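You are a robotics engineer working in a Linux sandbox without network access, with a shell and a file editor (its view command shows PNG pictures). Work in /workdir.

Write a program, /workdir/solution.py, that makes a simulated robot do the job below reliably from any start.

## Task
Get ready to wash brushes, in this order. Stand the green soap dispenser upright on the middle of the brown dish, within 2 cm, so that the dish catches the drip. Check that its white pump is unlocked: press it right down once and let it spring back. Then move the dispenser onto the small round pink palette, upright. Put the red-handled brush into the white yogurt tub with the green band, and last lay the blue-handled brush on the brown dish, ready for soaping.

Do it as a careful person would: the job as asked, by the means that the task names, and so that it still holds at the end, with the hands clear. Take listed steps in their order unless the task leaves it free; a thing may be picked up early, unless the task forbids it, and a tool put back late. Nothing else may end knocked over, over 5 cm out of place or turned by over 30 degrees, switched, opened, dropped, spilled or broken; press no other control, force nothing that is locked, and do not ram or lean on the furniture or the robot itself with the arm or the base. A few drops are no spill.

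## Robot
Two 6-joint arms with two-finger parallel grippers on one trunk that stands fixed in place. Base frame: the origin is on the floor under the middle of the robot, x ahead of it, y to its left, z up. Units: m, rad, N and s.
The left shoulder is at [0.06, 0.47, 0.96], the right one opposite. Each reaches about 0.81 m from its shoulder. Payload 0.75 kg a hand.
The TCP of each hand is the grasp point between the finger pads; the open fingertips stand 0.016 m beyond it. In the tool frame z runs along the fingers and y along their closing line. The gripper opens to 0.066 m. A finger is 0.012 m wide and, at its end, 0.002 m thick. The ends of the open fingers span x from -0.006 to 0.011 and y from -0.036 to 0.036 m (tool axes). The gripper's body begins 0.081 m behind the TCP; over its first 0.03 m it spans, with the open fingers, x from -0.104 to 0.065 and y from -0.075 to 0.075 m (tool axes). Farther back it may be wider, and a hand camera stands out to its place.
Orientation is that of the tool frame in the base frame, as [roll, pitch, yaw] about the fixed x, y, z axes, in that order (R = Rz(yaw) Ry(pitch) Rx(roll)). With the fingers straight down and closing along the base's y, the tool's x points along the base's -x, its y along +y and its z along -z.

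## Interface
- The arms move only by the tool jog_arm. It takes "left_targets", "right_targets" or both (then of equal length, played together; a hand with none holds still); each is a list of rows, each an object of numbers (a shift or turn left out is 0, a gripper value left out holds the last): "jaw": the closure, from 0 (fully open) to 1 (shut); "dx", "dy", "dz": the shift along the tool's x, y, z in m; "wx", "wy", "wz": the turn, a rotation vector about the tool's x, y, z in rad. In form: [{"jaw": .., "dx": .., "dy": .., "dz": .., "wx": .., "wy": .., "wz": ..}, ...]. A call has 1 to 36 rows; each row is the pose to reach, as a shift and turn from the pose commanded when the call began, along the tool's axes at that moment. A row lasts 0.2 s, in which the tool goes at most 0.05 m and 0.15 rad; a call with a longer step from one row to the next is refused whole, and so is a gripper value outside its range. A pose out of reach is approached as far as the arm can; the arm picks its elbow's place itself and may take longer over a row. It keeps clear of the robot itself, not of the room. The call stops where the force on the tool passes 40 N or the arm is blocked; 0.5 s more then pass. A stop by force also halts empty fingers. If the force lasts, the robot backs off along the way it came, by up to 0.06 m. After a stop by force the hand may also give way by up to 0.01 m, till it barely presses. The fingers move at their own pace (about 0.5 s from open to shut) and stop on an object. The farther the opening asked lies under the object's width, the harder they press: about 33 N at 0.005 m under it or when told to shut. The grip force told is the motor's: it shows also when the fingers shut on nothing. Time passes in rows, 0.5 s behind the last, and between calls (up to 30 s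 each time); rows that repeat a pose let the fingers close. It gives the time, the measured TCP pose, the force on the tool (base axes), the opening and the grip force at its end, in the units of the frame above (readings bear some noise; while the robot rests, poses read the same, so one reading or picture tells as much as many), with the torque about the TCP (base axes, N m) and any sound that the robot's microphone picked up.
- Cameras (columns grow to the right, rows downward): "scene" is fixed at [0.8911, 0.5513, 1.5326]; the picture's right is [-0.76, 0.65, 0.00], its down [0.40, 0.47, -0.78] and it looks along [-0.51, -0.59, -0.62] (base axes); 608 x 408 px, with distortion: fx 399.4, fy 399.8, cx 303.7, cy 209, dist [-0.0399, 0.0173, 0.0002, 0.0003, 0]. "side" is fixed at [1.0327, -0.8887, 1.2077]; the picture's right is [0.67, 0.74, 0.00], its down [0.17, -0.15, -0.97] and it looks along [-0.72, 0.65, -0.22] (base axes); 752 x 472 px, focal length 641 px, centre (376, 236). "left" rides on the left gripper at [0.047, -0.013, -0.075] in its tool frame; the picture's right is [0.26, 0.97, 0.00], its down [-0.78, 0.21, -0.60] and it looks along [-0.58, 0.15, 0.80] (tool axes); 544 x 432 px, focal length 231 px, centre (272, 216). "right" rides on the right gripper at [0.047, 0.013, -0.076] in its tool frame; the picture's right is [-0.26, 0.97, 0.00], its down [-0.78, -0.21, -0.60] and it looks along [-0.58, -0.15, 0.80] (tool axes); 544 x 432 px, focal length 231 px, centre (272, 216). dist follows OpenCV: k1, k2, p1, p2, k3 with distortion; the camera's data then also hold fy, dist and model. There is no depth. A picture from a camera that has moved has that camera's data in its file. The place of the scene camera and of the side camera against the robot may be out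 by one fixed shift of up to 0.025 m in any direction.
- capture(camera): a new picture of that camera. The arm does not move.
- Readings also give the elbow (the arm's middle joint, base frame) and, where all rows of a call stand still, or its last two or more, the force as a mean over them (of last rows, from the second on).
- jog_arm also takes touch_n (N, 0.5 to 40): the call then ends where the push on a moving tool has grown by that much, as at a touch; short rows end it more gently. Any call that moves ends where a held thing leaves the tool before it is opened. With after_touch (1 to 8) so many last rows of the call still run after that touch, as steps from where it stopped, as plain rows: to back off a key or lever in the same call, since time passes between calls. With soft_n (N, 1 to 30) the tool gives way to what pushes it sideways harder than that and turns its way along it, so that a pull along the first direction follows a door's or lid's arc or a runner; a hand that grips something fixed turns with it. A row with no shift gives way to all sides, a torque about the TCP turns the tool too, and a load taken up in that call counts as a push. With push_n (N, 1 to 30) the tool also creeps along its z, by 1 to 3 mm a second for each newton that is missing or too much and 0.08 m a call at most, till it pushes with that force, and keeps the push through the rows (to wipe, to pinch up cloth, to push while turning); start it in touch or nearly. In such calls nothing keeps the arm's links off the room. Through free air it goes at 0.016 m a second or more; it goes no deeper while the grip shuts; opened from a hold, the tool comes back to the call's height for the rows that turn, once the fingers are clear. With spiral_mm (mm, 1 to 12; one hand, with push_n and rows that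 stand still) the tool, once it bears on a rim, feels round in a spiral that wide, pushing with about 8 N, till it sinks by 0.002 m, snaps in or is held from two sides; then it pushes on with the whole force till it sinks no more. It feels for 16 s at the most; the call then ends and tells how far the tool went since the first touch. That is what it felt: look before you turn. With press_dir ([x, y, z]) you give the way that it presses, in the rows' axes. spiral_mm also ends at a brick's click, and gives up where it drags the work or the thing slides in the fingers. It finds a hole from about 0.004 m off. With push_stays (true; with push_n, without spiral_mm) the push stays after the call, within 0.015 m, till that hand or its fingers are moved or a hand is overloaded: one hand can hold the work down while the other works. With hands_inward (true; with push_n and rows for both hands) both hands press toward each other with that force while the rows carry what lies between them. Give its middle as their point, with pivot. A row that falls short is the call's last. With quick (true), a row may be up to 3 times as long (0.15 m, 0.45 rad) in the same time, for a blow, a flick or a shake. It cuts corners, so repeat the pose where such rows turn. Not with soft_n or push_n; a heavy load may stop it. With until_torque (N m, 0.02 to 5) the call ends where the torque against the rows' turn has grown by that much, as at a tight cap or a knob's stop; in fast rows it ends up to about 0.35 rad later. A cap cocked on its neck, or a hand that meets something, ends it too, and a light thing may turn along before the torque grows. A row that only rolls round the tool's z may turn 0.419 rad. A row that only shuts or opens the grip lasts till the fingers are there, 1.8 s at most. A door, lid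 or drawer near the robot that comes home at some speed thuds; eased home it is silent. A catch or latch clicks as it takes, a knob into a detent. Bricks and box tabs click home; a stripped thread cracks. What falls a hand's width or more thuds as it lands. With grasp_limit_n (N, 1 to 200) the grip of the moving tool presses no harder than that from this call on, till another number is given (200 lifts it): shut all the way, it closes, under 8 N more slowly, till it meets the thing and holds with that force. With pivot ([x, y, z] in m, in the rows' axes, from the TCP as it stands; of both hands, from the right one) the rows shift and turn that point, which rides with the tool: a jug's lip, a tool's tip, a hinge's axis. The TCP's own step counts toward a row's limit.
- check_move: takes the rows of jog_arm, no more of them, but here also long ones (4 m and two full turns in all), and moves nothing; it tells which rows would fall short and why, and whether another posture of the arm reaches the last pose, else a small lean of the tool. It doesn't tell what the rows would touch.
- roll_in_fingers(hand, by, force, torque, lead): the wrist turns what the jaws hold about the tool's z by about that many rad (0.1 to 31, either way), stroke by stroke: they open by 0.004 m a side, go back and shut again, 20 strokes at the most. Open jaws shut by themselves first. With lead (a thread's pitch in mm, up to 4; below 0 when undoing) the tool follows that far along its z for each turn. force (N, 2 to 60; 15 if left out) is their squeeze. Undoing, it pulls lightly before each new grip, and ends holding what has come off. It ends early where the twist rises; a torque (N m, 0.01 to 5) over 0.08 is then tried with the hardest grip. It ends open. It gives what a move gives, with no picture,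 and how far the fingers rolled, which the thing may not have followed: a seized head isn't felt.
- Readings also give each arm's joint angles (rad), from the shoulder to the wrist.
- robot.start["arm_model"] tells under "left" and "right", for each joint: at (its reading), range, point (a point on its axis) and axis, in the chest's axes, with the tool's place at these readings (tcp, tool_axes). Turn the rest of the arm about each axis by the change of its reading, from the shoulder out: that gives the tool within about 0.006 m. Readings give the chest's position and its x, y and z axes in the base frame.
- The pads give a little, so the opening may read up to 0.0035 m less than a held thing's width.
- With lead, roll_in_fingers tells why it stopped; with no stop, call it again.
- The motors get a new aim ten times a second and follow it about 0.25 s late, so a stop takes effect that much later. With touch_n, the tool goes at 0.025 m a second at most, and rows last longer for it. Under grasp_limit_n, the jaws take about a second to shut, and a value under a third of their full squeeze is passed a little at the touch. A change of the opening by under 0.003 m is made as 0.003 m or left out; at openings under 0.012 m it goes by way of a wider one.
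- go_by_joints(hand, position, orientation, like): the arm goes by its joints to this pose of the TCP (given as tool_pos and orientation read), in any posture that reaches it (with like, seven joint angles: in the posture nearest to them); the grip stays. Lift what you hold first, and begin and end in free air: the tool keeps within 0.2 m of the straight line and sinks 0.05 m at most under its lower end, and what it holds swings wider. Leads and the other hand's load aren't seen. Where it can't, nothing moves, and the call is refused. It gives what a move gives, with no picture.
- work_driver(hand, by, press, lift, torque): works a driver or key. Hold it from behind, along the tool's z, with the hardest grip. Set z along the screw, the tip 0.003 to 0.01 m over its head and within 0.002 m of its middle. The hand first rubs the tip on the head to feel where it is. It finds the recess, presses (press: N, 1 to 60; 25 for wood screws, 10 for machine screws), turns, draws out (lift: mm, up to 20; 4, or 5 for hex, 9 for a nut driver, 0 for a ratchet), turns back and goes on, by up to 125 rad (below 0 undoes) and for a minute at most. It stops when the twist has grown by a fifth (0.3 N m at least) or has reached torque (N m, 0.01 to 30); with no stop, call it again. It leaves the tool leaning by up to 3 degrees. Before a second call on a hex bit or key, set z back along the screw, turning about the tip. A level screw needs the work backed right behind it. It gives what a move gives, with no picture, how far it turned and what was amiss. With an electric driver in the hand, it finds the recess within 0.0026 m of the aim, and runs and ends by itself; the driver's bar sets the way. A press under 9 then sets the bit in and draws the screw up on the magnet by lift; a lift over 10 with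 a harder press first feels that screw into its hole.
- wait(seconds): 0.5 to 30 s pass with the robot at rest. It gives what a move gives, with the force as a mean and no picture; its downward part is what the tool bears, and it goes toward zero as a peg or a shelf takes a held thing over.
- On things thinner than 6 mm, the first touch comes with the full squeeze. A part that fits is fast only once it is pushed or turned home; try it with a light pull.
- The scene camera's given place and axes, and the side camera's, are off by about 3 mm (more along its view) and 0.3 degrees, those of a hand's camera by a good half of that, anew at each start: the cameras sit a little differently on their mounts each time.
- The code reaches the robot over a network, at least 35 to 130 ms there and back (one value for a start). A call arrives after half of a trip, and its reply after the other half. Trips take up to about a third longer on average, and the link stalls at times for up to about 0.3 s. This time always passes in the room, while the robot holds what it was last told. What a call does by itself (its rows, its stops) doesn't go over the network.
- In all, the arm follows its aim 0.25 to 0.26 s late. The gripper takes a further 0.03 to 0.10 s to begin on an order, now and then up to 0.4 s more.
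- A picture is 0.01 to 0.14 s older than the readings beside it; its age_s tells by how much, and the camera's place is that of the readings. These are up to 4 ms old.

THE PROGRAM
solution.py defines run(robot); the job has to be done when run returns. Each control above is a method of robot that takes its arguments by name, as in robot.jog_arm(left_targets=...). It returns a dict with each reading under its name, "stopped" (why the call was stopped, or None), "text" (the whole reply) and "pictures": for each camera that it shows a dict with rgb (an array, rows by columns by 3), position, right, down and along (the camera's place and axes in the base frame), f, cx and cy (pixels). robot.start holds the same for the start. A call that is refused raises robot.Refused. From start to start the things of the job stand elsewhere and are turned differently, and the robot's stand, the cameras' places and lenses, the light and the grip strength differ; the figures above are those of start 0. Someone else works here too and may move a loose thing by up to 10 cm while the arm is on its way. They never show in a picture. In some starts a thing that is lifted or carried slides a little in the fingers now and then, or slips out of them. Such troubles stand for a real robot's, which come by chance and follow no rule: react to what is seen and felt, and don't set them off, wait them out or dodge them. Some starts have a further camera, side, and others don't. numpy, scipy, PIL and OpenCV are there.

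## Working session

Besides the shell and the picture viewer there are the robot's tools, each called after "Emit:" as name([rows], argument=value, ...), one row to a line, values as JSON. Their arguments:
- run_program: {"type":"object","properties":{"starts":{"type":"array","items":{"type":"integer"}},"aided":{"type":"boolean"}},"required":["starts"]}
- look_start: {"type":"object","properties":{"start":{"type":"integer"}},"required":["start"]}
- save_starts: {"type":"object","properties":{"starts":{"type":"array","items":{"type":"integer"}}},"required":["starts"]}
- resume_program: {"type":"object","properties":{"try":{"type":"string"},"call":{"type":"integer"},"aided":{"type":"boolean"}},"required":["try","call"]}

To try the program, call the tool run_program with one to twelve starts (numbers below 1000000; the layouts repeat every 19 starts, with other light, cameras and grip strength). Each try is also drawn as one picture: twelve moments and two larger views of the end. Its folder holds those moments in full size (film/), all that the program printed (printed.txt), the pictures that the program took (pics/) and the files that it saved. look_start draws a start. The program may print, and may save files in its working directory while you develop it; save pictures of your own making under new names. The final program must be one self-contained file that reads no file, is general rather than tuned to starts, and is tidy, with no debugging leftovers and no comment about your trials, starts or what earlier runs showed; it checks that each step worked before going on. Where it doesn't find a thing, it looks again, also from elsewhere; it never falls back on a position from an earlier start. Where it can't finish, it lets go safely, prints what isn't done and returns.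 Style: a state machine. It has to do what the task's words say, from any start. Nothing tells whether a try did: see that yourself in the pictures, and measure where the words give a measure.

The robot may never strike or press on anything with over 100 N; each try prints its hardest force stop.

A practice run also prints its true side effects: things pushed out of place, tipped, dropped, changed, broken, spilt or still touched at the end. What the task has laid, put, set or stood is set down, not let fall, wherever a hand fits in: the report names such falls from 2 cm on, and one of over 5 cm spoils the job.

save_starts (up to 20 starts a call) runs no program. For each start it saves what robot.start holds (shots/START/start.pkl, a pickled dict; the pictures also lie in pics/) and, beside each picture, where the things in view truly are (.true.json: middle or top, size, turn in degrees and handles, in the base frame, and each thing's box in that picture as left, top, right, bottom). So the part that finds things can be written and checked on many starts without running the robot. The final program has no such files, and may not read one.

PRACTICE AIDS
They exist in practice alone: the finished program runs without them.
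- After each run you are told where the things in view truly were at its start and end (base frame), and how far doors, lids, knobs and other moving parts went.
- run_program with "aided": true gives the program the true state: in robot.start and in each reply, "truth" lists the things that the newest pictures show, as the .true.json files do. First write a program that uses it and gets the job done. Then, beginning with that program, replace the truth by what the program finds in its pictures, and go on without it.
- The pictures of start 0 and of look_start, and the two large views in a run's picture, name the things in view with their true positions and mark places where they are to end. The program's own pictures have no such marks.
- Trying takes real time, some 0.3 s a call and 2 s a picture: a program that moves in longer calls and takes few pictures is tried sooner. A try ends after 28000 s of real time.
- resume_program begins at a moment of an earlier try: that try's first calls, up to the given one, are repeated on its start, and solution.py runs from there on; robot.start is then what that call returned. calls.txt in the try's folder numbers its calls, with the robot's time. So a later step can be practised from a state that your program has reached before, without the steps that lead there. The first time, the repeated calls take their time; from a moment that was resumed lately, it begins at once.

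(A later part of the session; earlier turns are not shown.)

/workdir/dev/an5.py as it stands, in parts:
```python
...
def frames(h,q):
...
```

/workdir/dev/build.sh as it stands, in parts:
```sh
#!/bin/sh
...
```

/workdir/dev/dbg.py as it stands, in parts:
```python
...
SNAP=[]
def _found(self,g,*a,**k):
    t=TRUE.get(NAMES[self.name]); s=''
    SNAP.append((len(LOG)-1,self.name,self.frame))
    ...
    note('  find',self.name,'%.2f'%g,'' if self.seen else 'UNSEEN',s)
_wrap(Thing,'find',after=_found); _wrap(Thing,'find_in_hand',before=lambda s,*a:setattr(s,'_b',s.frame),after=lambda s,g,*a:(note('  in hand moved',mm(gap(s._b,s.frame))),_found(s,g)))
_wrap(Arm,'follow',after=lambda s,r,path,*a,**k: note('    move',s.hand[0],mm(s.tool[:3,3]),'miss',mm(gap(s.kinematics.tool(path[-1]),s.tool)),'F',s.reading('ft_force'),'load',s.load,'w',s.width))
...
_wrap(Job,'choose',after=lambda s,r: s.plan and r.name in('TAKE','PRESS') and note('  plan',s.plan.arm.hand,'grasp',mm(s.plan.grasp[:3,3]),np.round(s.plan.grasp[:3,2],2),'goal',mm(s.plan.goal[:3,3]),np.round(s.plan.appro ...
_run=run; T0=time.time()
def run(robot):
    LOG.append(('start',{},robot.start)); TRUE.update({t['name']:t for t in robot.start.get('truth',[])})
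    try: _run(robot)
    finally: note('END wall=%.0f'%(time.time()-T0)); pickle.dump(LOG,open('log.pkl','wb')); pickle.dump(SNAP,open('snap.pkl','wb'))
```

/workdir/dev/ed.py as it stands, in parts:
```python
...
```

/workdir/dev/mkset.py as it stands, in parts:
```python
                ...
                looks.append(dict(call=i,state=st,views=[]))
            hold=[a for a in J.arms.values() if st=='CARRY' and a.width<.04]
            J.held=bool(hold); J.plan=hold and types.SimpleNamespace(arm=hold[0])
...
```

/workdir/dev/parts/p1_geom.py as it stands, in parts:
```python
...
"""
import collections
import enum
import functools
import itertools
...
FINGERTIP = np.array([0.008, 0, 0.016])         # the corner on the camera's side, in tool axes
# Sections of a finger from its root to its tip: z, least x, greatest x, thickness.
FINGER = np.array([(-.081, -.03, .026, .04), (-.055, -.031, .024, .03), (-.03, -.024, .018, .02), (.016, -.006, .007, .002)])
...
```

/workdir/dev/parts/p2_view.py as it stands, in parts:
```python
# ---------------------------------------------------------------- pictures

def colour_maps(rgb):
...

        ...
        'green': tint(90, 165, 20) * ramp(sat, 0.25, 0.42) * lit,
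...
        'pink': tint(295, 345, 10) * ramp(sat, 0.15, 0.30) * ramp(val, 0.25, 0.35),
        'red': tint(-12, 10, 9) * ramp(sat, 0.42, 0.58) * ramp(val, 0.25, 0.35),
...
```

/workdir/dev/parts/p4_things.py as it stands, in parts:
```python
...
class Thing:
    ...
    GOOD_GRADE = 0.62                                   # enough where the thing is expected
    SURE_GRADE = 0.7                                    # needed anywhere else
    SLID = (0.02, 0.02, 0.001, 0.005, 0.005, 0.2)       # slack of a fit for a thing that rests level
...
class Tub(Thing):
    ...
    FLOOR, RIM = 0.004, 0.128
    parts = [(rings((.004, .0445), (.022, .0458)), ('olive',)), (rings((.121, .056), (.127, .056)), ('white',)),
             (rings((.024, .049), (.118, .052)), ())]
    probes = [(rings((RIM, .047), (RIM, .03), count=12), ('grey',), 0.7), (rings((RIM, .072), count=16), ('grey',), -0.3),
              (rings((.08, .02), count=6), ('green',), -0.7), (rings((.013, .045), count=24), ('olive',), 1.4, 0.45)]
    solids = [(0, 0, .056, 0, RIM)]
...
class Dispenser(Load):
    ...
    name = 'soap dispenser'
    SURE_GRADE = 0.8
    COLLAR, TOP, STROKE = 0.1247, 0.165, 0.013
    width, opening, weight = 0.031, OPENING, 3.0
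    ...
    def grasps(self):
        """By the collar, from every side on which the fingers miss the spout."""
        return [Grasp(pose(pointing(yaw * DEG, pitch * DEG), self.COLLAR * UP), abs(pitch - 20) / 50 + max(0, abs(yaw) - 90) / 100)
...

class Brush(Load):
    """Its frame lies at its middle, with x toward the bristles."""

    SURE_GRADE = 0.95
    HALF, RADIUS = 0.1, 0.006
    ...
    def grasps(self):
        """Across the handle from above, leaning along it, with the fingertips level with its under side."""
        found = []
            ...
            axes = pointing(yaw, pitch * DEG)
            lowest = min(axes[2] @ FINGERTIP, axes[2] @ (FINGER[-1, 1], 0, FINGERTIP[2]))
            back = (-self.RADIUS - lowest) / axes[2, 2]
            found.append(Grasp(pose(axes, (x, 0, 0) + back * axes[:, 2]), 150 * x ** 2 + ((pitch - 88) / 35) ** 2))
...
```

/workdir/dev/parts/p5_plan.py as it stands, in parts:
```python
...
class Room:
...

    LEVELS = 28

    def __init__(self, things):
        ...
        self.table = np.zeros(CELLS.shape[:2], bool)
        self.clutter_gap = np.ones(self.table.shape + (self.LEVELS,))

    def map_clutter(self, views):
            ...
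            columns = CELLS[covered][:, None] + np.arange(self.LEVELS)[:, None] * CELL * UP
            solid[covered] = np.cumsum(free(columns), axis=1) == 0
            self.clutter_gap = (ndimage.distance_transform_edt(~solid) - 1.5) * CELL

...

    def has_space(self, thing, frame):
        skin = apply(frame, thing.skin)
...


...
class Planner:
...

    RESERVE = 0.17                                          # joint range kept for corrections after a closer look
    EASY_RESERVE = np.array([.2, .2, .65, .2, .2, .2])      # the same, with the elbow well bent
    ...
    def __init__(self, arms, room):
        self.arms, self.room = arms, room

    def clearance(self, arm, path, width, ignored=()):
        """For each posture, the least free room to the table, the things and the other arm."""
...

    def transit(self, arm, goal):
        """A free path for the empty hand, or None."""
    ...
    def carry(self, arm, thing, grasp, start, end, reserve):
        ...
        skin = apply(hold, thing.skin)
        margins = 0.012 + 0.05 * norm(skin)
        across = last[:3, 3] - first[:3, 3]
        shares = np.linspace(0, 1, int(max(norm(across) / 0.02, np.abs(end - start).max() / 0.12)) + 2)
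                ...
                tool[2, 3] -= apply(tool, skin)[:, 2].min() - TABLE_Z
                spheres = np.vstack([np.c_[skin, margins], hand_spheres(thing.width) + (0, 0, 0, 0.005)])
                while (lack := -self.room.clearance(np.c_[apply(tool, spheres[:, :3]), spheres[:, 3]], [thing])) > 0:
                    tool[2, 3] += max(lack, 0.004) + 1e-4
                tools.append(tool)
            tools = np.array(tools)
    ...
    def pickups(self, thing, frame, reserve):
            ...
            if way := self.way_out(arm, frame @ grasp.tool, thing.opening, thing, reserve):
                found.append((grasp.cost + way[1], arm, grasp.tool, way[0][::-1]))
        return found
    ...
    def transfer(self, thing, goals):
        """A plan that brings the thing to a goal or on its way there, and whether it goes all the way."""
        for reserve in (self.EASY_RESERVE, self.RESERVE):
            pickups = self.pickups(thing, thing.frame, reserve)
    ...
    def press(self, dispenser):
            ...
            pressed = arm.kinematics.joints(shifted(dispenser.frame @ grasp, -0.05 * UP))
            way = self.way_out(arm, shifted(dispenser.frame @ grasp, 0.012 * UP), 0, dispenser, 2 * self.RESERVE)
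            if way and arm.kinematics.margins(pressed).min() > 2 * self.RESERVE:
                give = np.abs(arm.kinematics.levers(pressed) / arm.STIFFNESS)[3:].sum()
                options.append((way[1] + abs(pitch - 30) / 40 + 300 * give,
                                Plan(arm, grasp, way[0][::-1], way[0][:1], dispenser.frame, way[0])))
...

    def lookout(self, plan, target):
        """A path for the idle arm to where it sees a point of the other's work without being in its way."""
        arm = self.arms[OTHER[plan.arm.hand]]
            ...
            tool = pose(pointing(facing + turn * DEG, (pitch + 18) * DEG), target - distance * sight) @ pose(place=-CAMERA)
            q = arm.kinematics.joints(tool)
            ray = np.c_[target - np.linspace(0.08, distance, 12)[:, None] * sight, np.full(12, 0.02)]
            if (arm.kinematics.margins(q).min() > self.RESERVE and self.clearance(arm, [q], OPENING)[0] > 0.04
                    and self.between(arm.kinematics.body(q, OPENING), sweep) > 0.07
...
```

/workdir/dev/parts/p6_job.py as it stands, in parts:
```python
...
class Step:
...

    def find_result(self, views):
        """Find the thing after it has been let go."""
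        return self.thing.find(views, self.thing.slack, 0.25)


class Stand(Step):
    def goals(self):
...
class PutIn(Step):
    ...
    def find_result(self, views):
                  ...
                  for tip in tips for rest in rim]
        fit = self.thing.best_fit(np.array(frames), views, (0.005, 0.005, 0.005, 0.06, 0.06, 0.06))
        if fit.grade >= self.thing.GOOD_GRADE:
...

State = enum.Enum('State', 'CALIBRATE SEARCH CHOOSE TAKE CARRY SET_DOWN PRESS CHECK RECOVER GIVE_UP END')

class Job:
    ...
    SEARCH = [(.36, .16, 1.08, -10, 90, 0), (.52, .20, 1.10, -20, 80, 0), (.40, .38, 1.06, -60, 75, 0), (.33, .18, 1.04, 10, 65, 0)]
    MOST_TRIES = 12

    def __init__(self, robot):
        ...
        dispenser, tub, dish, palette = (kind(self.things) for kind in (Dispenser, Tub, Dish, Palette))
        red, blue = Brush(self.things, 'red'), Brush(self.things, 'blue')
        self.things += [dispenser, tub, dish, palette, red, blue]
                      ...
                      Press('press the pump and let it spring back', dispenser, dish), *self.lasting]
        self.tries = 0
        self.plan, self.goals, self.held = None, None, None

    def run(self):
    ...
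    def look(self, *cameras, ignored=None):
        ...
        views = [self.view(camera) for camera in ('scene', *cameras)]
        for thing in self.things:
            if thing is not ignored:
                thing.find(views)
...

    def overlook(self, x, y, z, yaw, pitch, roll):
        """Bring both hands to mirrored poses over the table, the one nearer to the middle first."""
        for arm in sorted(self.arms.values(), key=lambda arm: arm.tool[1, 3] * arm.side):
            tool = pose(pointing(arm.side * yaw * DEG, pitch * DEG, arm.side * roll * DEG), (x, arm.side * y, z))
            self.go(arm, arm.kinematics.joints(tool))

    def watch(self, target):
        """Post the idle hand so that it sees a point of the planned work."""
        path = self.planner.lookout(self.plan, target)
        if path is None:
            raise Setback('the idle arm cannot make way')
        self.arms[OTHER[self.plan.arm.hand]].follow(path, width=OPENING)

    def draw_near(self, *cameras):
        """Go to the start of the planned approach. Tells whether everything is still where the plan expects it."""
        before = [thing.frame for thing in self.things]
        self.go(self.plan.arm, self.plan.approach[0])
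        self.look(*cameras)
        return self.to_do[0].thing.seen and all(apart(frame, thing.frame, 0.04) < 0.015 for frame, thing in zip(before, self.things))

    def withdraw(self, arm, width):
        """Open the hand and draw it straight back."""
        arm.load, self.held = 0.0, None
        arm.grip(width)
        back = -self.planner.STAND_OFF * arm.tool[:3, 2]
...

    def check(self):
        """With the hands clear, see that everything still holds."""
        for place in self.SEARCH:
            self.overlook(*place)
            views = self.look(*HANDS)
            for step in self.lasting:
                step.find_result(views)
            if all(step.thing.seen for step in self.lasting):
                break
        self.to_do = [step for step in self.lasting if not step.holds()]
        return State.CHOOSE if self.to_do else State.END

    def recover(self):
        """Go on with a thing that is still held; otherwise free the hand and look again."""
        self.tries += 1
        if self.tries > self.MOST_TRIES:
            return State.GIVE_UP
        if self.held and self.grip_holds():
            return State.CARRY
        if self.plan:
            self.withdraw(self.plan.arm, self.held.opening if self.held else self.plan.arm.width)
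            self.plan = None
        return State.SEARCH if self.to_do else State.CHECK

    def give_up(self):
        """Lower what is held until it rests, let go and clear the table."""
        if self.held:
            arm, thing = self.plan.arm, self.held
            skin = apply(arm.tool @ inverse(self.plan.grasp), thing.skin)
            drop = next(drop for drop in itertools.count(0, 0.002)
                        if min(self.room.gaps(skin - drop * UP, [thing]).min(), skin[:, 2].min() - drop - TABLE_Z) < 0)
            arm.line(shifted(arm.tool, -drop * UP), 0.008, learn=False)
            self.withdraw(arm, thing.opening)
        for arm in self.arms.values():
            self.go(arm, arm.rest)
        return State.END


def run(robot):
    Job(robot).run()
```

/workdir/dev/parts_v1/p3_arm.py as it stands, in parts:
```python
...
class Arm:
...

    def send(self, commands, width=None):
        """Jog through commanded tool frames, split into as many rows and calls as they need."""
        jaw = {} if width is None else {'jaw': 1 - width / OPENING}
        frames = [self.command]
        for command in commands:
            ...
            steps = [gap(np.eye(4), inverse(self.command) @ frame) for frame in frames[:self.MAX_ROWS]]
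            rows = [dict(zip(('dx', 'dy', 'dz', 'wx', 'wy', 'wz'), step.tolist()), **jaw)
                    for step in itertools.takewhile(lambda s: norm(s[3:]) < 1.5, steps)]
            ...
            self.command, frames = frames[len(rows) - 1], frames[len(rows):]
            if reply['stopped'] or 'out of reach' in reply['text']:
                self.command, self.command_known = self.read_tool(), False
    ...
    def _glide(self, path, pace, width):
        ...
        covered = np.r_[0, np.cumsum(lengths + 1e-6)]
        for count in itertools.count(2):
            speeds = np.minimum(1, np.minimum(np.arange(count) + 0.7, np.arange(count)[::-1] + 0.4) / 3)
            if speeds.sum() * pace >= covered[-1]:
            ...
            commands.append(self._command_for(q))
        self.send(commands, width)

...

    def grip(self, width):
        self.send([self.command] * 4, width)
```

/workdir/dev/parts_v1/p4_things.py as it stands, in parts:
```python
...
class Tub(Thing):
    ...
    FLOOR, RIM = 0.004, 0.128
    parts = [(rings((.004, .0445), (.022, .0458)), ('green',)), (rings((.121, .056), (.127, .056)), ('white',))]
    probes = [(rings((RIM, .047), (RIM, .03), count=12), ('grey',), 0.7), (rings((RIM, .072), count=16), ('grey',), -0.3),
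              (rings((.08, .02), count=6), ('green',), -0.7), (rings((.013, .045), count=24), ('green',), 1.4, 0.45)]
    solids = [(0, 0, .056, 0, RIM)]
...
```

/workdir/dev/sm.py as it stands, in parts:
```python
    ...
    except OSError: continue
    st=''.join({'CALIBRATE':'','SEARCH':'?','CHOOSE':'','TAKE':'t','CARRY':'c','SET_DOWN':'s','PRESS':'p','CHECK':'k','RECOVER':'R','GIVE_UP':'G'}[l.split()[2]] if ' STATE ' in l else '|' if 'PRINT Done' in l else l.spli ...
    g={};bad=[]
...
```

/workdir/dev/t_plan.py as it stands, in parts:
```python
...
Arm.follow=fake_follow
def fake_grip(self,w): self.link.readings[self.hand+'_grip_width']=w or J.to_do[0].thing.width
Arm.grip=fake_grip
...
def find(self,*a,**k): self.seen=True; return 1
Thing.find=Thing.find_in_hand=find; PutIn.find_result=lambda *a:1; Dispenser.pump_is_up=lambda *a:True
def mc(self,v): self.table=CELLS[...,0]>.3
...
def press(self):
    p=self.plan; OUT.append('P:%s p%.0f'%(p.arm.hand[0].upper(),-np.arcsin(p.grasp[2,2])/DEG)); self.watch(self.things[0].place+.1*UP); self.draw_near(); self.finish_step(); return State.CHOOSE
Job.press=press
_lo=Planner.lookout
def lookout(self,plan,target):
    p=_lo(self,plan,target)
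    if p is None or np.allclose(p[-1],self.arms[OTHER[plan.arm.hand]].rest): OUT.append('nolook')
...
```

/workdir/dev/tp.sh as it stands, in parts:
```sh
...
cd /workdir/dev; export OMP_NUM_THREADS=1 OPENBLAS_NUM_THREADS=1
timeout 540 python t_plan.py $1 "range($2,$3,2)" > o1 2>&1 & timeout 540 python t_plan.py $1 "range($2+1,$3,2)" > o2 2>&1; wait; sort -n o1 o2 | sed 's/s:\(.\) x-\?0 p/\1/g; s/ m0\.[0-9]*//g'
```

```bash
cd /workdir/dev; cat > x.py <<'EOF'
from ed import *
sub('p2',"""        'pink':""","""        'olive': tint(62, 165, 10) * ramp(sat, 0.25, 0.42) * ramp(val, 0.70, 0.58) * lit,
        'pink':""")
sub('p4',"(.022, .0458)), ('green',))","(.022, .0458)), ('olive',))")
sub('p4',"count=24), ('green',), 1.4, 0.45)","count=24), ('olive',), 1.4, 0.45)")
EOF
python x.py; export OMP_NUM_THREADS=1 OPENBLAS_NUM_THREADS=1
timeout 560 python e3.py "[0,1]" > o1 2>&1 & timeout 560 python e3.py "[4,5]" > o2 2>&1; wait; cat o1 o2
```

```text
soap dispenser 126 true [0.66 0.67 0.75 0.89] err [ 3.99  7.   11.51 13.25] false [0.54 0.66 0.75 0.77] search [0.61 0.62 0.75 0.88] lean 0.0
  low [('09s3:193', 0.04, 0.2), ('09s3:197', 0.2, 0.2), ('09s2:120', 0.48, 0.1), ('09s3:103', 0.6, 0.4), ('09s3:87', 0.64, 0.4)]
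  false [('09s6:98', 0.77), ('09s6:149', 0.76), ('09s6:89', 0.75), ('09s6:82', 0.75)]
  wrong [('07s8:93', 0.82, 152), ('07s8:97', 0.84, 153), ('07s8:105', 0.83, 151), ('07s8:109', 0.8, 153), ('07s8:125', 0.83, 152), ('09s0:19', 0.83, 153), ('09s0:86', 0.87, 152), ('09s0:92', 0.84, 134)]
yogurt tub 138 true [0.64 0.78 0.81 0.95] err [ 3.16  4.89  9.14 10.87] false [0.47 0.56 0.61 0.68] search [0.63 0.78 0.82 0.96] lean 0.0
  low [('09s4:34', 0.64, 2.9), ('09s3:197', 0.75, 0.8), ('09s6:35', 0.75, 2.2), ('09s3:127', 0.78, 1.8), ('09s3:60', 0.79, 2.7)]
  false [('09s3:134', 0.68), ('09s3:143', 0.67), ('09s6:26', 0.62), ('09s4:25', 0.61)]
  wrong [('09s4:62', 0.81, 11), ('09s6:62', 0.84, 10), ('09s6:98', 0.8, 8)]
wash brush 84 true [0.94 0.96 0.99 1.12] err [2.53 4.15 5.49 5.56] false [0.59 0.69 0.76 0.82] search [0.92 0.98 0.99 1.13] lean 0.0
  low [('09s3:143', 0.94, 2.7), ('09s4:25', 0.95, 0.5), ('09s6:77', 0.96, 1.0), ('09s6:19', 0.97, 1.0), ('09s6:62', 0.98, 1.0)]
  false [('09s4:57', 0.82), ('09s4:39', 0.78), ('09s3:127', 0.74), ('09s2:0', 0.74)]
  wrong []
glaze brush 130 true [0.85 0.97 1.04 1.1 ] err [ 2.34  6.44  9.92 10.68] false [0.61 0.72 0.76 0.79] search [0.54 0.64 1.04 1.1 ] lean 1.0
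  low [('09s2:99', 0.2, 0.0), ('09s0:121', 0.5, 0.2), ('09s4:78', 0.53, 0.2), ('09s6:98', 0.59, 0.3), ('09s4:68', 0.85, 0.7)]
  false [('09s0:163', 0.79), ('09s3:157', 0.78), ('09s0:142', 0.78), ('09s4:142', 0.75)]
  wrong [('07s8:93', 0.62, 356), ('07s8:97', 0.63, 340), ('09s0:121', 0.66, 146), ('09s2:26', 1.05, 8), ('09s2:83', 1.06, 13), ('09s2:99', 0.7, 146), ('09s2:105', 0.69, 339), ('09s3:87', 0.68, 159)]
```

```bash
cd /workdir/dev; cat > x2.py <<'EOF'
exec(open('lib.py').read())
for f in sorted(glob.glob('data/*.pkl')):
    D=pickle.load(open(f,'rb')); J=job_of(D['start']); V=[mkview(r) for l in D['looks'][:4] for r in l['views']]; s=''
    for t,n in zip(J.things,NAMES):
        fit=t.search(V,9); t.frame=fit.frame; T=true_frame(n,D['looks'][3]['truth'][n])
        s+=' %s %.2f e%.0f'%(n[:2],fit.grade,1e3*apart(T,fit.frame,.05*(t.turns>1)))
        if t is J.things[0]: s+=' flip %.2f'%t.fit_resting(fit.frame@pose(rot_z(np.pi)),V).grade
    J.room.map_clutter(V); top=np.argwhere(J.room.clutter_gap[...,-1]<0)
    print(f[5:-4],s,'| full columns',len(top),len(top) and CELLS[tuple(top.T)].min(0)[:2])
EOF
python x2.py
```

```text
007_start8  so 1.05 e3 flip 0.88 yo 1.06 e1 gl 1.15 e3 ro 1.13 e3 wa 1.17 e2 gl 1.17 e2 | full columns 315 [0.6  0.43]
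009_start0  so 1.02 e3 flip 0.85 yo 0.96 e4 gl 1.16 e3 ro 1.11 e2 wa 1.16 e3 gl 1.12 e3 | full columns 257 [0.62 0.5 ]
009_start1  so 0.98 e2 flip 0.79 yo 0.99 e2 gl 1.17 e2 ro 1.13 e2 wa 1.17 e3 gl 1.11 e2 | full columns 213 [0.66 0.52]
009_start2  so 1.02 e3 flip 0.82 yo 1.08 e4 gl 1.18 e3 ro 1.12 e3 wa 1.19 e4 gl 1.13 e3 | full columns 174 [0.63 0.48]
009_start3  so 1.01 e3 flip 0.82 yo 0.95 e3 gl 1.08 e3 ro 1.13 e1 wa 1.16 e4 gl 1.16 e3 | full columns 194 [0.63 0.51]
009_start4  so 1.06 e2 flip 0.88 yo 1.07 e1 gl 1.08 e1 ro 1.17 e1 wa 1.16 e2 gl 1.15 e1 | full columns 0 0
009_start6  so 0.99 e5 flip 0.81 yo 1.04 e3 gl 1.14 e5 ro 1.13 e4 wa 1.12 e3 gl 1.15 e2 | full columns 394 [ 0.63 -0.62]
```

```bash
cd /workdir/dev; cat > x.py <<'EOF'
from ed import *
# ---- arm
sub('p3','''        for count in itertools.count(2):
''','''        for count in range(2, 1000):
''')
between('p3','''    def send(self''','''        frames = [self.command]''','''    def send(self, commands, widths=()):
        """Jog through commanded tool frames, split into as many rows and calls as they need.

        widths are the openings of the fingers in the first rows; the last one stays.
        """
        jaws = [{'jaw': float(np.clip(1 - width / OPENING, 0, 1))} for width in widths] or [{}]
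''')
between('p3','''            rows = [dict(zip(''','''            if reply['stopped']''','''            rows = [dict(zip(('dx', 'dy', 'dz', 'wx', 'wy', 'wz'), step.tolist()), **jaws[min(k, len(jaws) - 1)])
                    for k, step in enumerate(itertools.takewhile(lambda s: norm(s[3:]) < 1.5, steps))]
            reply = self.link.call('jog_arm', **{f'{self.hand}_targets': rows})
            self.command, frames, jaws = frames[len(rows) - 1], frames[len(rows):], jaws[-1:]
''')
sub('p3','self.send(commands, width)','self.send(commands, [] if width is None else [width])')
between('p3','''    def grip(self, width):''','','''    def ease_off(self):
        """Rise a little while the fingertips bear on something: there they would jam as they shut."""
        for _ in range(4):
            if self.reading('ft_force')[2] > 11:
                self.line(shifted(self.tool, 0.0012 * UP), learn=False)

    def grip(self, width, squeeze=False):
        """Bring the fingers gently to an opening, and then shut them hard if they are to squeeze."""
        widths = [*np.linspace(self.width, width, int(abs(width - self.width) / 0.008) + 2)[1:]] + [0 if squeeze else width] * 3
        self.send([self.command] * len(widths), widths)


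''')
# ---- things
sub('p4','''with the fingertips level with its under side."""''','''with the fingertips just short of its under side."""''')
sub('p4','''            lowest = min(axes[2] @ FINGERTIP, axes[2] @ (FINGER[-1, 1], 0, FINGERTIP[2]))
            back = (-self.RADIUS - lowest) / axes[2, 2]''','''            lowest = min(axes[2] @ (corner, 0, FINGERTIP[2]) for corner in FINGER_END)
            back = (0.001 - self.RADIUS - lowest) / axes[2, 2]''')
sub('p1','''# Sections of a finger''','''FINGER_END = (-0.006, 0.011)                    # the span of a fingertip in x, at its widest
# Sections of a finger''')
sub('p4','SURE_GRADE = 0.95','SURE_GRADE = 0.88')
sub('p4','    SURE_GRADE = 0.7                                    #','    SURE_GRADE = 0.75                                   #')
sub('p4','''    SURE_GRADE = 0.8
''','')
# ---- planner
sub('p5','''            solid[covered] = np.cumsum(free(columns), axis=1) == 0
''','''            solid[covered, :self.LEVELS] = np.cumsum(free(columns), axis=1) == 0
''')
sub('p5','''self.table.shape + (self.LEVELS,))''','''self.table.shape + (2 * self.LEVELS,))''')
sub('p5','''    LEVELS = 28
''','''    LEVELS = 25                 # the height of the tallest clutter, in cells
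''')
sub('p5','''        return look_up(self.table, skin - (0.02, 0, 0)).all() and self.gaps(skin, [thing]).min() > 0.025
''','''        return (look_up(self.table, skin - (0.02, 0, 0)).all() and look_up(thing.decoys, skin).mean() < 0.4
                and self.gaps(skin, [thing]).min() > margin)
''')
sub('p5','def has_space(self, thing, frame):','def has_space(self, thing, frame, margin=0.025):')
sub('p5','''                while (lack := -self.room.clearance(np.c_[apply(tool, spheres[:, :3]), spheres[:, 3]], [thing])) > 0:
                    tool[2, 3] += max(lack, 0.004) + 1e-4
                tools.append(tool)''','''                tools.append(shifted(tool, self.room.lift(np.c_[apply(tool, spheres[:, :3]), spheres[:, 3]], [thing]) * UP))''')
sub('p5','''    def has_space(''','''    def lift(self, spheres, ignored):
        """How far spheres have to rise to be free."""
        height = 0.0
        while height < 0.5 and (lack := -self.clearance(spheres + (0, 0, height, 0), ignored)) > 0:
            height += max(lack, 0.004) + 1e-4
        return height

    def has_space(''')
sub('p5','''                spheres = np.vstack([np.c_[skin, margins], hand_spheres(thing.width) + (0, 0, 0, 0.005)])
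''','')
sub('p5','''        margins = 0.012 + 0.05 * norm(skin)
''','''        spheres = np.vstack([np.c_[skin, 0.012 + 0.05 * norm(skin)], hand_spheres(thing.width) + (0, 0, 0, 0.005)])
''')
sub('p5','''        self.arms, self.room = arms, room
''','''        self.arms, self.room = arms, room
        self.failed = []                                    # plans whose grasp did not work in the present step
''')
sub('p5','''    def transit(self''','''    def doubt(self, arm, grasp):
        return 1.5 * sum(plan.arm is arm and apart(plan.grasp, grasp, 0.05) < 0.02 for plan in self.failed)

    def transit(self''')
sub('p5','found.append((grasp.cost + way[1], arm','found.append((grasp.cost + way[1] + self.doubt(arm, grasp.tool), arm')
sub('p5','/ 40 + 300 * give,','/ 40 + 300 * give + self.doubt(arm, grasp),')
sub('p5','''    def lookout(self, plan, target):
        """A path for the idle arm to where it sees a point of the other's work without being in its way."""''','''    def lookout(self, plan, target, elsewhere=False):
        """A path for the idle arm to where it sees a point of the other's work without being in its way."""''')
sub('p5','''            q = arm.kinematics.joints(tool)
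            ray =''','''            if elsewhere and apart(tool, arm.tool, 0) < 0.1:
                continue
            q = arm.kinematics.joints(tool)
            ray =''')
# ---- job
between('p6','''    def find_result(self, views):
        """Find the thing after''','''class Stand''','''    def find_result(self, views):
        """Find the thing after it has been let go."""
        self.thing.find(views, 0.25)


''')
between('p6','''        fit = self.thing.best_fit(np.array(frames)''','''# ------''','''        fit_inside = functools.partial(self.thing.fit, slack=(0.005, 0.005, 0.005, 0.06, 0.06, 0.06))
        fit = self.thing.best_fit(np.array(frames), views, fit_inside)
        self.thing.adopt(fit)
        if fit.grade < self.thing.SURE_GRADE:
            elsewhere = self.thing.search(views, 0.3)
            if elsewhere.grade >= self.thing.SURE_GRADE:
                self.thing.adopt(elsewhere)


''')
sub('p6','TAKE CARRY SET_DOWN','TAKE CARRY AIM SET_DOWN')
sub('p6','''    MOST_TRIES = 12''','''    MOST_TRIES = 16''')
between('p6','''    def watch(self, target):''','''    def check(self):''','''    def watch(self, elsewhere=False):
        """Post the idle hand so that it sees the thing where the plan will bring it."""
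        plan = self.plan
        target = apply(plan.arm.kinematics.tool(plan.carry[-1]) @ inverse(plan.grasp), self.to_do[0].thing.skin.mean(0))
        path = self.planner.lookout(plan, target, elsewhere)
        if path is None:
            raise Setback('the idle arm cannot make way')
        self.arms[OTHER[plan.arm.hand]].follow(path, width=OPENING)

    def draw_near(self, *cameras):
        """Go to the start of the planned approach. Tells whether everything is still where the plan expects it."""
        before = [thing.frame for thing in self.things]
        self.watch()
        self.go(self.plan.arm, self.plan.approach[0])
        self.look(*cameras)
        near = [thing for thing in self.things if thing.seen and thing not in self.put_away()]
        return self.to_do[0].thing.seen and all(apart(frame, thing.frame, 0.04 * isinstance(thing, Load)) < 0.015
                                                for frame, thing in zip(before, self.things) if thing in near)

    def withdraw(self, arm, width):
        """Open the hand and draw it straight back."""
        arm.load, self.held = 0.0, None
        arm.grip(width)
        back = -self.planner.STAND_OFF * arm.tool[:3, 2]
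        for shift in (back, back / 2, 0.04 * UP):
            if arm.kinematics.line(arm.tool, shifted(arm.tool, shift)) is not None:
                return arm.line(shifted(arm.tool, shift), learn=False)

    def replan(self):
        """Plan on from where the held thing is: to its goal, or else to any free place on the table."""
        arm, thing = self.plan.arm, self.held
        holding = [(0, arm, inverse(thing.frame) @ arm.tool, arm.q[None])]
        if self.direct:
            goals = [Goal(frame, cost + min(2, 5 * norm(gap(frame, self.plan.goal)[3:]))) for frame, cost in self.to_do[0].goals()]
        else:
            goals = [Goal(self.plan.goal, 0)] if self.room.has_space(thing, self.plan.goal, 0.01) else []
        plan = self.planner.delivery(thing, holding, goals, 0)
        for goals in () if plan else itertools.islice(self.planner.free_spots(thing, thing.place), 30):
            if plan := self.planner.delivery(thing, holding, goals, 0):
                self.direct = False
                break
        if not plan:
            raise Setback(f'no place was found for the {thing.name}')
        self.plan = plan

    def hand_is_empty(self):
        return self.plan.arm.width < 0.004

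    def finish_step(self):
        print(f'Done: {self.to_do.pop(0).words}.')
        self.tries, self.planner.failed = 0, []

    # ---- states

    def calibrate(self):
        """Look over the table from several places, and from more until all things are found."""
        views = [self.view(camera, self.link.robot.start['pictures'][camera]) for camera in ('scene', *HANDS)]
        for places in (self.SURVEY, *([place] for place in self.SEARCH)):
            for place in places:
                self.overlook(*place)
                views += [self.view(hand) for hand in HANDS]
            views[0] = self.view('scene')
            for thing in self.things:
                thing.find(views)
            if all(thing.seen for thing in self.things):
                self.room.map_clutter(views)
                for thing in self.things:
                    thing.map_decoys(views)
                return State.CHOOSE
        print('Not found:', ', '.join(thing.name for thing in self.things if not thing.seen))
        return State.GIVE_UP

    def search(self):
        """Look from one place after another until the things of the present step are found."""
        step = self.to_do[0]
        for views in self.look_around():
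            if not step.thing.seen:
                step.find_result(views)
            for thing in (step.base, step.thing):
                if not thing.seen:
                    thing.find(views, np.inf)
            if step.thing.seen and step.base.seen:
                return State.CHOOSE
        print('Not found:', ', '.join(thing.name for thing in (step.thing, step.base) if not thing.seen))
        return State.GIVE_UP

    def choose(self):
        """Tick off the present step if it holds, or plan the next move for it."""
        self.plan = None
        if not self.to_do:
            return State.CHECK
        step = self.to_do[0]
        if step.thing.seen and step.base.seen and step.holds() and not isinstance(step, Press):
            self.finish_step()
            return State.CHOOSE
        self.tries += 1
        if self.tries > self.MOST_TRIES:
            return State.GIVE_UP
        if isinstance(step, Press) and step.holds():
            self.plan = self.planner.press(step.thing)
            return State.PRESS
        self.plan, self.direct = self.planner.transfer(step.thing, step.goals())
        return State.TAKE

    def take(self):
        arm, thing = self.plan.arm, self.to_do[0].thing
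        if not self.draw_near(arm.hand):
            return State.CHOOSE
        tool = thing.frame @ self.plan.grasp
        arm.settle(shifted(tool, -0.018 * tool[:3, 2]), width=thing.opening)
        arm.line(tool, 0.008, learn=False)
        arm.ease_off()
        arm.grip(thing.width, squeeze=True)
        if not -0.006 < arm.width - thing.width < 0.004:
            raise Setback(f'the fingers missed the {thing.name}')
        self.held, arm.load = thing, thing.weight
        self.plan = self.plan._replace(grasp=inverse(thing.frame) @ arm.tool)
        self.replan()
        return State.CARRY

    def carry(self):
        self.plan.arm.follow(self.plan.carry, 0.02)
        return State.AIM

    def aim(self):
        """See how the thing sits in the hand and where its goal is now."""
        arm, step = self.plan.arm, self.to_do[0]
        if self.hand_is_empty():
            raise Setback(f'the {step.thing.name} has slipped out')
        step.thing.frame = arm.tool @ inverse(self.plan.grasp)
        for looks_left in reversed(range(3)):
            step.thing.find_in_hand(self.look(*HANDS, ignored=step.thing), arm.tool)
            if step.thing.seen and (step.base.seen or not self.direct):
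                break
            if looks_left:
                self.watch(elsewhere=True)
        self.direct &= step.base.seen
        self.replan()
        if apart(arm.tool, arm.kinematics.tool(self.plan.carry[-1]), 0.05) < 0.03:
            return State.SET_DOWN
        self.tries += 1
        return State.CARRY if self.tries <= self.MOST_TRIES else State.GIVE_UP

    def set_down(self):
        arm, thing, step = self.plan.arm, self.held, self.to_do[0]
        tool = self.plan.goal @ self.plan.grasp
        arm.settle(arm.kinematics.tool(self.plan.carry[-1]), 0.003)
        arm.settle(shifted(tool, 0.01 * UP))
        arm.line(tool, 0.005, learn=False)
        arm.load = 0.0
        arm.line(shifted(tool, -0.001 * UP), 0.005, learn=False)
        thing.frame = self.plan.goal
        self.withdraw(arm, thing.opening)
        step.find_result(self.look(*HANDS, ignored=thing))
        return State.CHOOSE if thing.seen and (step.base.seen or not self.direct) else State.SEARCH

    def press(self):
        """Lean on the pump harder and harder until it goes no deeper, then let it up."""
        arm, step = self.plan.arm, self.to_do[0]
        dispenser = step.thing
        if not (self.draw_near(*HANDS) and step.holds()):
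            return State.CHOOSE
        tool = dispenser.frame @ self.plan.grasp
        arm.settle(shifted(tool, 0.012 * UP), width=0)
        arm.line(tool, 0.005, learn=False)
        depths = [0.0, 0.0]
        for force in range(4, 33, 2):
            arm.load = -force
            with contextlib.suppress(ForceStop):
                arm.line(shifted(tool, -(max(depths) + 0.0015) * UP), learn=False)
            depths.append(tool[2, 3] - arm.tool[2, 3])
            bottomed = depths[-1] - depths[-3] < 0.0006 or norm(arm.reading('ft_force')) > 35
            if max(depths) > 0.8 * dispenser.STROKE and bottomed or max(depths) > 1.8 * dispenser.STROKE:
                break
        arm.load /= 2
        arm.line(arm.tool, learn=False)
        arm.load = 0.0
        arm.line(shifted(tool, 0.015 * UP), 0.005, learn=False)
        if not 0.7 < max(depths) / dispenser.STROKE < 1.8:
            raise Setback('the pump was not pressed right down')
        self.withdraw(arm, OPENING)
        if not any(dispenser.seen and dispenser.pump_is_up(views) for views in itertools.chain([self.look(*HANDS)], self.look_around())):
            raise Setback('the pump has not sprung back')
        self.finish_step()
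        return State.CHOOSE

''')
between('p6','''    def draw_near(self''','''    def withdraw(''','''    def draw_near(self, *cameras):
        """Go to the start of the planned approach. Tells whether everything is still where the plan expects it."""
        before = [thing.frame for thing in self.things]
        self.watch()
        self.go(self.plan.arm, self.plan.approach[0])
        self.look(*cameras)
        if not self.to_do[0].thing.seen:
            raise Setback(f'the {self.to_do[0].thing.name} is not in sight')
        return all(apart(frame, thing.frame, 0.04 * isinstance(thing, Load)) < 0.015 for frame, thing in zip(before, self.things))

''')
between('p6','''    def overlook(self''','''    def watch(self''','''    def overlook(self, x, y, z, yaw, pitch, roll):
        """Bring both hands as far as they get toward mirrored poses over the table, the one nearer to the middle first."""
        for arm in sorted(self.arms.values(), key=lambda arm: arm.tool[1, 3] * arm.side):
            tool = pose(pointing(arm.side * yaw * DEG, pitch * DEG, arm.side * roll * DEG), (x, arm.side * y, z))
            with contextlib.suppress(Setback):
                self.go(arm, arm.kinematics.joints(tool))

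    def look_around(self):
        """Look from one place over the table after another."""
        for place in self.SEARCH + self.SURVEY:
            self.overlook(*place)
            yield self.look(*HANDS)

''')
between('p6','''    def check(self):''','''def run(robot)''','''    def check(self):
        """With the hands clear, see that everything still holds."""
        unseen = list(self.lasting)
        for views in self.look_around():
            for step in unseen:
                step.find_result(views)
            unseen = [step for step in unseen if not step.thing.seen]
            if not unseen:
                break
        self.to_do = [step for step in self.lasting if step in unseen or not step.holds()]
        self.checks += 1
        if not self.to_do:
            return State.END
        return State.SEARCH if self.checks < self.MOST_CHECKS else State.GIVE_UP

    def recover(self):
        """Go on with a thing that is still held; otherwise free the hand and look again."""
        self.tries += 1
        if self.held and not self.hand_is_empty():
            return State.AIM if self.tries <= self.MOST_TRIES else State.GIVE_UP
        plan, self.plan = self.plan, None
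        if plan:
            thing = self.to_do[0].thing
            if self.held:
                thing.frame, thing.seen = thing.at_rest(plan.arm.tool @ inverse(plan.grasp)), False
            else:
                self.planner.failed.append(plan)
            self.withdraw(plan.arm, thing.opening)
        if self.tries > self.MOST_TRIES or any(thing.frame is None for thing in self.things):
            return State.GIVE_UP
        return State.SEARCH if self.to_do else State.CHECK

    def give_up(self):
        """Lower what is held until it rests, let go and clear the table."""
        if self.held:
            arm, thing = self.plan.arm, self.held
            skin = apply(arm.tool @ inverse(self.plan.grasp), thing.skin)
            drop = next((drop for drop in np.arange(0, 0.5, 0.002)
                         if min(self.room.gaps(skin - drop * UP, [thing]).min(), skin[:, 2].min() - drop - TABLE_Z) < 0), 0)
            with contextlib.suppress(Setback):
                arm.line(shifted(arm.tool, -drop * UP), 0.008, learn=False)
            self.withdraw(arm, thing.opening)
        for arm in self.arms.values():
            self.go(arm, arm.rest)
        return State.END


''')
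sub('p6','''    MOST_TRIES = 16''','''    MOST_TRIES = 16
    MOST_CHECKS = 3''')
sub('p6','''        self.tries = 0
        self.plan, self.goals, self.held = None, None, None
''','''        self.tries, self.checks = 0, 0
        self.plan, self.held = None, None
        self.direct = True                          # whether the plan ends on the step's base, not on the table
''')
sub('p1','import collections\n','import collections\nimport contextlib\n')
sub('p6','''                for thing in self.things:
                    thing.map_decoys(views)''','''                for brush in self.brushes:
                    brush.map_decoys(views)''')
sub('p6','''        red, blue = Brush(''','''        self.brushes = red, blue = Brush(''')
# ---- dev
sub('dbg.py',"def _found(self,g,*a,**k):\n","def _found(self,r,fit):\n    g=fit.grade\n")
sub('dbg.py',"""_wrap(Thing,'find',after=_found); _wrap(Thing,'find_in_hand',before=lambda s,*a:setattr(s,'_b',s.frame),after=lambda s,g,*a:(note('  in hand moved',mm(gap(s._b,s.frame))),_found(s,g)))""",
"""_wrap(Thing,'adopt',after=_found); _wrap(Load,'find_in_hand',before=lambda s,*a:setattr(s,'_b',s.frame),after=lambda s,g,*a:note('  in hand moved',mm(gap(s._b,s.frame))))""")
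sub('dbg.py',"""    try: _run(robot)
""","""    try: _run(robot)
""")
sub('dbg.py',"""_run=run; T0""","""CPU=[time.process_time()]
def _dog(*a,**k):
    if time.process_time()-CPU[0]>400 or len(LOG)>900: raise RuntimeError('watchdog')
_wrap(Room,'gaps',before=_dog); _wrap(Kinematics,'loads',before=None) if 0 else None; _wrap(Link,'call',before=_dog,after=lambda *a,**k:CPU.__setitem__(0,time.process_time()))
import threading, faulthandler, os
def _kill():
    faulthandler.dump_traceback(NOTE); NOTE.flush(); pickle.dump(LOG,open('log.pkl','wb')); os._exit(3)
_T=threading.Timer(2700,_kill); _T.daemon=True; _T.start()
_run=run; T0""")
sub('sm.py',"'CARRY':'c',","'CARRY':'c','AIM':'a',")
sub('mkset.py',"st=='CARRY'","st in('CARRY','AIM')")
sub('t_plan.py',"def fake_grip(self,w): self.link.readings[self.hand+'_grip_width']=w or J.to_do[0].thing.width","def fake_grip(self,w,squeeze=False): self.link.readings[self.hand+'_grip_width']=w")
sub('t_plan.py',"Thing.find=Thing.find_in_hand=find;","Thing.find=Load.find_in_hand=find; Brush.map_decoys=lambda *a:0;")
sub('t_plan.py',"self.watch(self.things[0].place+.1*UP); ","")
sub('t_plan.py',"""def lookout(self,plan,target):
    p=_lo(self,plan,target)""","""def lookout(self,plan,target,e=False):
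    p=_lo(self,plan,target,e)""")
EOF
python x.py && ./build.sh && ./tp.sh 0.1 0 30
```

```text
1745 ../solution.py
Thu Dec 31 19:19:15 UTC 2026
0 6s R20>20 h47 | P:R p30 | R20>20 h47 | r:L x-73 p78>11 h152 | b:L x25 p90>90 h12 | b:R x-76 p66>66 h104
1 3s R10>10 h48 | Setback: no way was found to press the pump. | Not done: press the pump and let it spring back. | Not done: stand the dispenser on the palette. | Not done: put the red brush into the tub. | Not done: lay the blue brush on the dish.
2 3s R20>20 h48 | P:R p30 | R20>20 h47 | nolook | r:L x-73 p78>-7 h151 | b:R x-90 p78>78 h50
3 35s R20>20 h47 | P:R p30 | R20>20 h47 | r:L x28 p78>78 h32 | r:L x-67 p78>7 h149 | b:L x-97 p56>56 h52
4 0s Setback: no way was found to move the soap dispenser. | Not done: stand the dispenser on the dish. | Not done: press the pump and let it spring back. | Not done: stand the dispenser on the palette. | Not done: put the red brush into the tub. | Not done: lay the blue brush on the dish.
5 9s R20>20 h34 | L30>30 h47 | P:L p40 | L20>20 h47 | R10>10 h31 | r:L x-84 p78>-11 h152 | b:R x-41 p66>66 h13 | b:L x-97 p56>56 h52
6 12s R20>20 h47 | P:R p20 | r:R x-97 p56>56 h16 | r:L x-73 p78>11 h152 | b:L x-18 p78>78 h12 | b:R x35 p56>56 h47
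7 5s R10>10 h47 | P:R p30 | R20>20 h45 | r:L x-76 p66>-3 h151 | b:L x-90 p78>78 h52
8 3s R10>10 h48 | P:R p30 | R10>10 h48 | nolook | r:L x-73 p78>-7 h150 | b:L x-3 p78>78 h47
9 5s R20>20 h48 | P:R p30 | R20>20 h48 | r:L x-73 p78>-7 h149 | b:L x28 p78>78 h47 | b:R x-93 p66>66 h154
10 10s R20>20 h47 | P:R p30 | R20>20 h48 | r:L x-67 p78>7 h152 | nolook | b:L x28 p78>78 h13 | b:R x-97 p56>56 h195
11 0s Setback: no way was found to move the soap dispenser. | Not done: stand the dispenser on the dish. | Not done: press the pump and let it spring back. | Not done: stand the dispenser on the palette. | Not done: put the red brush into the tub. | Not done: lay the blue brush on the dish.
12 4s R20>20 h47 | P:R p30 | R20>20 h47 | r:L x-67 p78>7 h152 | b:R x-93 p66>66 h52
13 6s R20>20 h48 | P:R p30 | R20>20 h46 | r:L x-73 p78>39 h150 | nolook | b:L x-0 p90>90 h33 | b:R x-97 p56>56 h162
14 13s R10>10 h47 | P:L p30 | L20>20 h47 | r:L x28 p78>78 h28 | r:L x-67 p78>7 h149 | nolook | b:L x35 p56>56 h48
15 19s R10>10 h48 | P:L p30 | R20>20 h48 | r:L x-90 p78>-7 h153 | b:L x-90 p78>78 h49
16 3s R20>20 h47 | P:R p30 | r:L x-73 p78>11 h151 | b:L x6 p66>66 h47
17 3s R20>20 h48 | P:R p30 | R20>20 h47 | r:L x-73 p78>30 h152 | b:L x-97 p56>56 h52
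18 3s R10>10 h48 | Setback: no way was found to press the pump. | Not done: press the pump and let it spring back. | Not done: stand the dispenser on the palette. | Not done: put the red brush into the tub. | Not done: lay the blue brush on the dish.
19 7s R10>10 h47 | P:R p20 | R10>10 h47 | r:L x-70 p90>27 h151 | nolook | b:R x-97 p56>56 h151
20 7s R10>10 h47 | P:R p20 | L10>10 h47 | r:L x-73 p78>11 h152 | nolook | b:L x-3 p78>78 h11 | b:L x-97 p56>56 h50
21 10s R20>20 h47 | P:R p30 | R20>20 h47 | r:L x-87 p90>-19 h150 | b:R x-93 p66>66 h49
22 3s R10>10 h46 | Setback: no way was found to press the pump. | Not done: press the pump and let it spring back. | Not done: stand the dispenser on the palette. | Not done: put the red brush into the tub. | Not done: lay the blue brush on the dish.
23 6s R20>20 h48 | P:L p30 | R20>20 h46 | r:L x25 p90>90 h32 | r:L x-90 p78>11 h151 | b:L x-90 p78>78 h49
24 8s R20>20 h32 | L30>30 h46 | Setback: no way was found to press the pump. | Not done: press the pump and let it spring back. | Not done: stand the dispenser on the palette. | Not done: put the red brush into the tub. | Not done: lay the blue brush on the dish.
25 5s Setback: no way was found to move the soap dispenser. | Not done: stand the dispenser on the dish. | Not done: press the pump and let it spring back. | Not done: stand the dispenser on the palette. | Not done: put the red brush into the tub. | Not done: lay the blue brush on the dish.
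26 6s Setback: no way was found to move the soap dispenser. | Not done: stand the dispenser on the dish. | Not done: press the pump and let it spring back. | Not done: stand the dispenser on the palette. | Not done: put the red brush into the tub. | Not done: lay the blue brush on the dish.
27 3s R20>20 h47 | P:L p30 | R20>20 h47 | r:L x-97 p56>50 h150 | b:L x-87 p90>90 h51
28 5s R20>20 h47 | P:R p30 | R20>20 h47 | r:L x-73 p78>-7 h153 | b:L x-18 p78>78 h12 | b:L x-93 p66>66 h51
29 7s R20>20 h47 | P:L p30 | L20>20 h48 | r:L x25 p90>90 h35 | r:L x-70 p90>27 h149 | nolook | b:L x-90 p78>78 h51
```

```bash
cd /workdir/dev; cat > x2.py <<'EOF'
from t_plan import *
import builtins
for i in [1,18,22,24,4,11,25,26]:
    J=setup(i,.1); r=lambda t:min(norm(t.place[:2]-a.kinematics.shoulder[:2]) for a in J.arms.values())
    builtins.print(i,[(t.name[:4],np.round(t.place[:2],2).tolist(),round(float(r(t)),3)) for t in J.things[:3]],round(heading(J.things[0].frame[:,0])/DEG))
R=[]
for i in range(19):
    J=setup(i,0); R.append([r(t) for t in J.things])
builtins.print(np.round(np.sort(R,0)[[0,9,-3,-2,-1]],3)); K=J.arms['left'].kinematics; builtins.print(K.upper,K.fore,K.hand,K.shoulder)
EOF
python x2.py
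```

```text
1 [('soap', [0.45, -0.32], 0.42), ('yogu', [0.66, 0.22], 0.653), ('brow', [0.67, -0.05], 0.736)] -82
18 [('soap', [0.65, -0.23], 0.637), ('yogu', [0.67, 0.2], 0.664), ('brow', [0.63, -0.02], 0.723)] -53
22 [('soap', [0.47, -0.27], 0.456), ('yogu', [0.64, 0.04], 0.718), ('brow', [0.69, -0.12], 0.724)] -120
24 [('soap', [0.6, -0.18], 0.613), ('yogu', [0.53, 0.18], 0.553), ('brow', [0.63, 0.04], 0.719)] -117
4 [('soap', [0.7, -0.06], 0.756), ('yogu', [0.64, 0.16], 0.66), ('brow', [0.57, 0.01], 0.689)] -105
11 [('soap', [0.66, -0.01], 0.758), ('yogu', [0.67, 0.19], 0.67), ('brow', [0.52, 0.01], 0.651)] -62
25 [('soap', [0.49, -0.19], 0.513), ('yogu', [0.62, 0.18], 0.629), ('brow', [0.67, 0.01], 0.769)] -102
26 [('soap', [0.58, -0.23], 0.576), ('yogu', [0.6, 0.17], 0.621), ('brow', [0.65, 0.03], 0.736)] -100
[[0.48  0.56  0.56  0.38  0.387 0.348]
 [0.554 0.626 0.654 0.457 0.463 0.432]
 [0.679 0.681 0.695 0.539 0.519 0.498]
 [0.695 0.691 0.705 0.543 0.53  0.53 ]
 [0.701 0.718 0.711 0.549 0.534 0.574]]
0.30581855731789725 0.29997629906377604 0.19971026513426895 [0.06   0.4698 0.96  ]
```

```bash
cd /workdir/dev; cat > x.py <<'EOF'
from ed import *
between('p4','''        """By the collar, from every side''','''class Brush''','''        """By the collar, from every side on which the fingers miss the spout. Level fingers pass under it."""
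        return [Grasp(pose(pointing(yaw * DEG, pitch * DEG), self.COLLAR * UP), abs(pitch - 20) / 50 + cost + max(0, abs(yaw) - 90) / 100)
                for pitch, widest, cost in ((0, 165, 1), (10, 105, 0), (20, 90, 0), (30, 75, 0), (42, 60, 0))
                for yaw in [*range(-widest, widest + 1, 15), 180]]


''')
between('p5','''    RESERVE = 0.17''','''    STAND_OFF''','''    # Joint range kept for corrections after a closer look, from the best choice (elbow well bent) to the last resort.
    RESERVES = (np.array([.2, .2, .65, .2, .2, .2]), 0.17, 0.06)
''')
sub('p5','for reserve in (self.EASY_RESERVE, self.RESERVE):','for reserve in self.RESERVES:')
sub('p5',', 0, dispenser, 2 * self.RESERVE)',', 0, dispenser, self.RESERVES[-1])')
sub('p5','''margins(pressed).min() > 2 * self.RESERVE:''','''margins(pressed).min() > self.RESERVES[-1]:''')
sub('p5','''                options.append((way[1] + abs(pitch - 30) / 40 + 300 * give + self.doubt(arm, grasp),''','''                cramped = ramp(arm.kinematics.margins(np.vstack([pressed, way[0]])).min(), 0.35, 0)
                options.append((way[1] + abs(pitch - 30) / 40 + 300 * give + 5 * cramped + self.doubt(arm, grasp),''')
sub('p5','margins(q).min() > self.RESERVE and','margins(q).min() > self.RESERVES[1] and')
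EOF
python x.py && ./build.sh && ./tp.sh 0.1 0 40 | cut -c1-150 | grep -E "Setback|R-?0>|L-?0>"
```

```text
1746 ../solution.py
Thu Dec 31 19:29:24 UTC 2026
4 10s R-0>0 h47 | P:L p20 | R10>10 h48 | r:L x-70 p90>-0 h151 | nolook | b:L x-93 p66>66 h50
30 8s R0>0 h47 | P:L p30 | R20>20 h48 | r:L x-67 p78>-11 h152 | b:L x6 p66>66 h47
39 10s R10>10 h48 | P:L p20 | L10>10 h48 | R0>-0 h31 | r:L x-70 p90>19 h149 | nolook | b:L x-18 p78>78 h12 | b:L x-97 p56>56 h52
```

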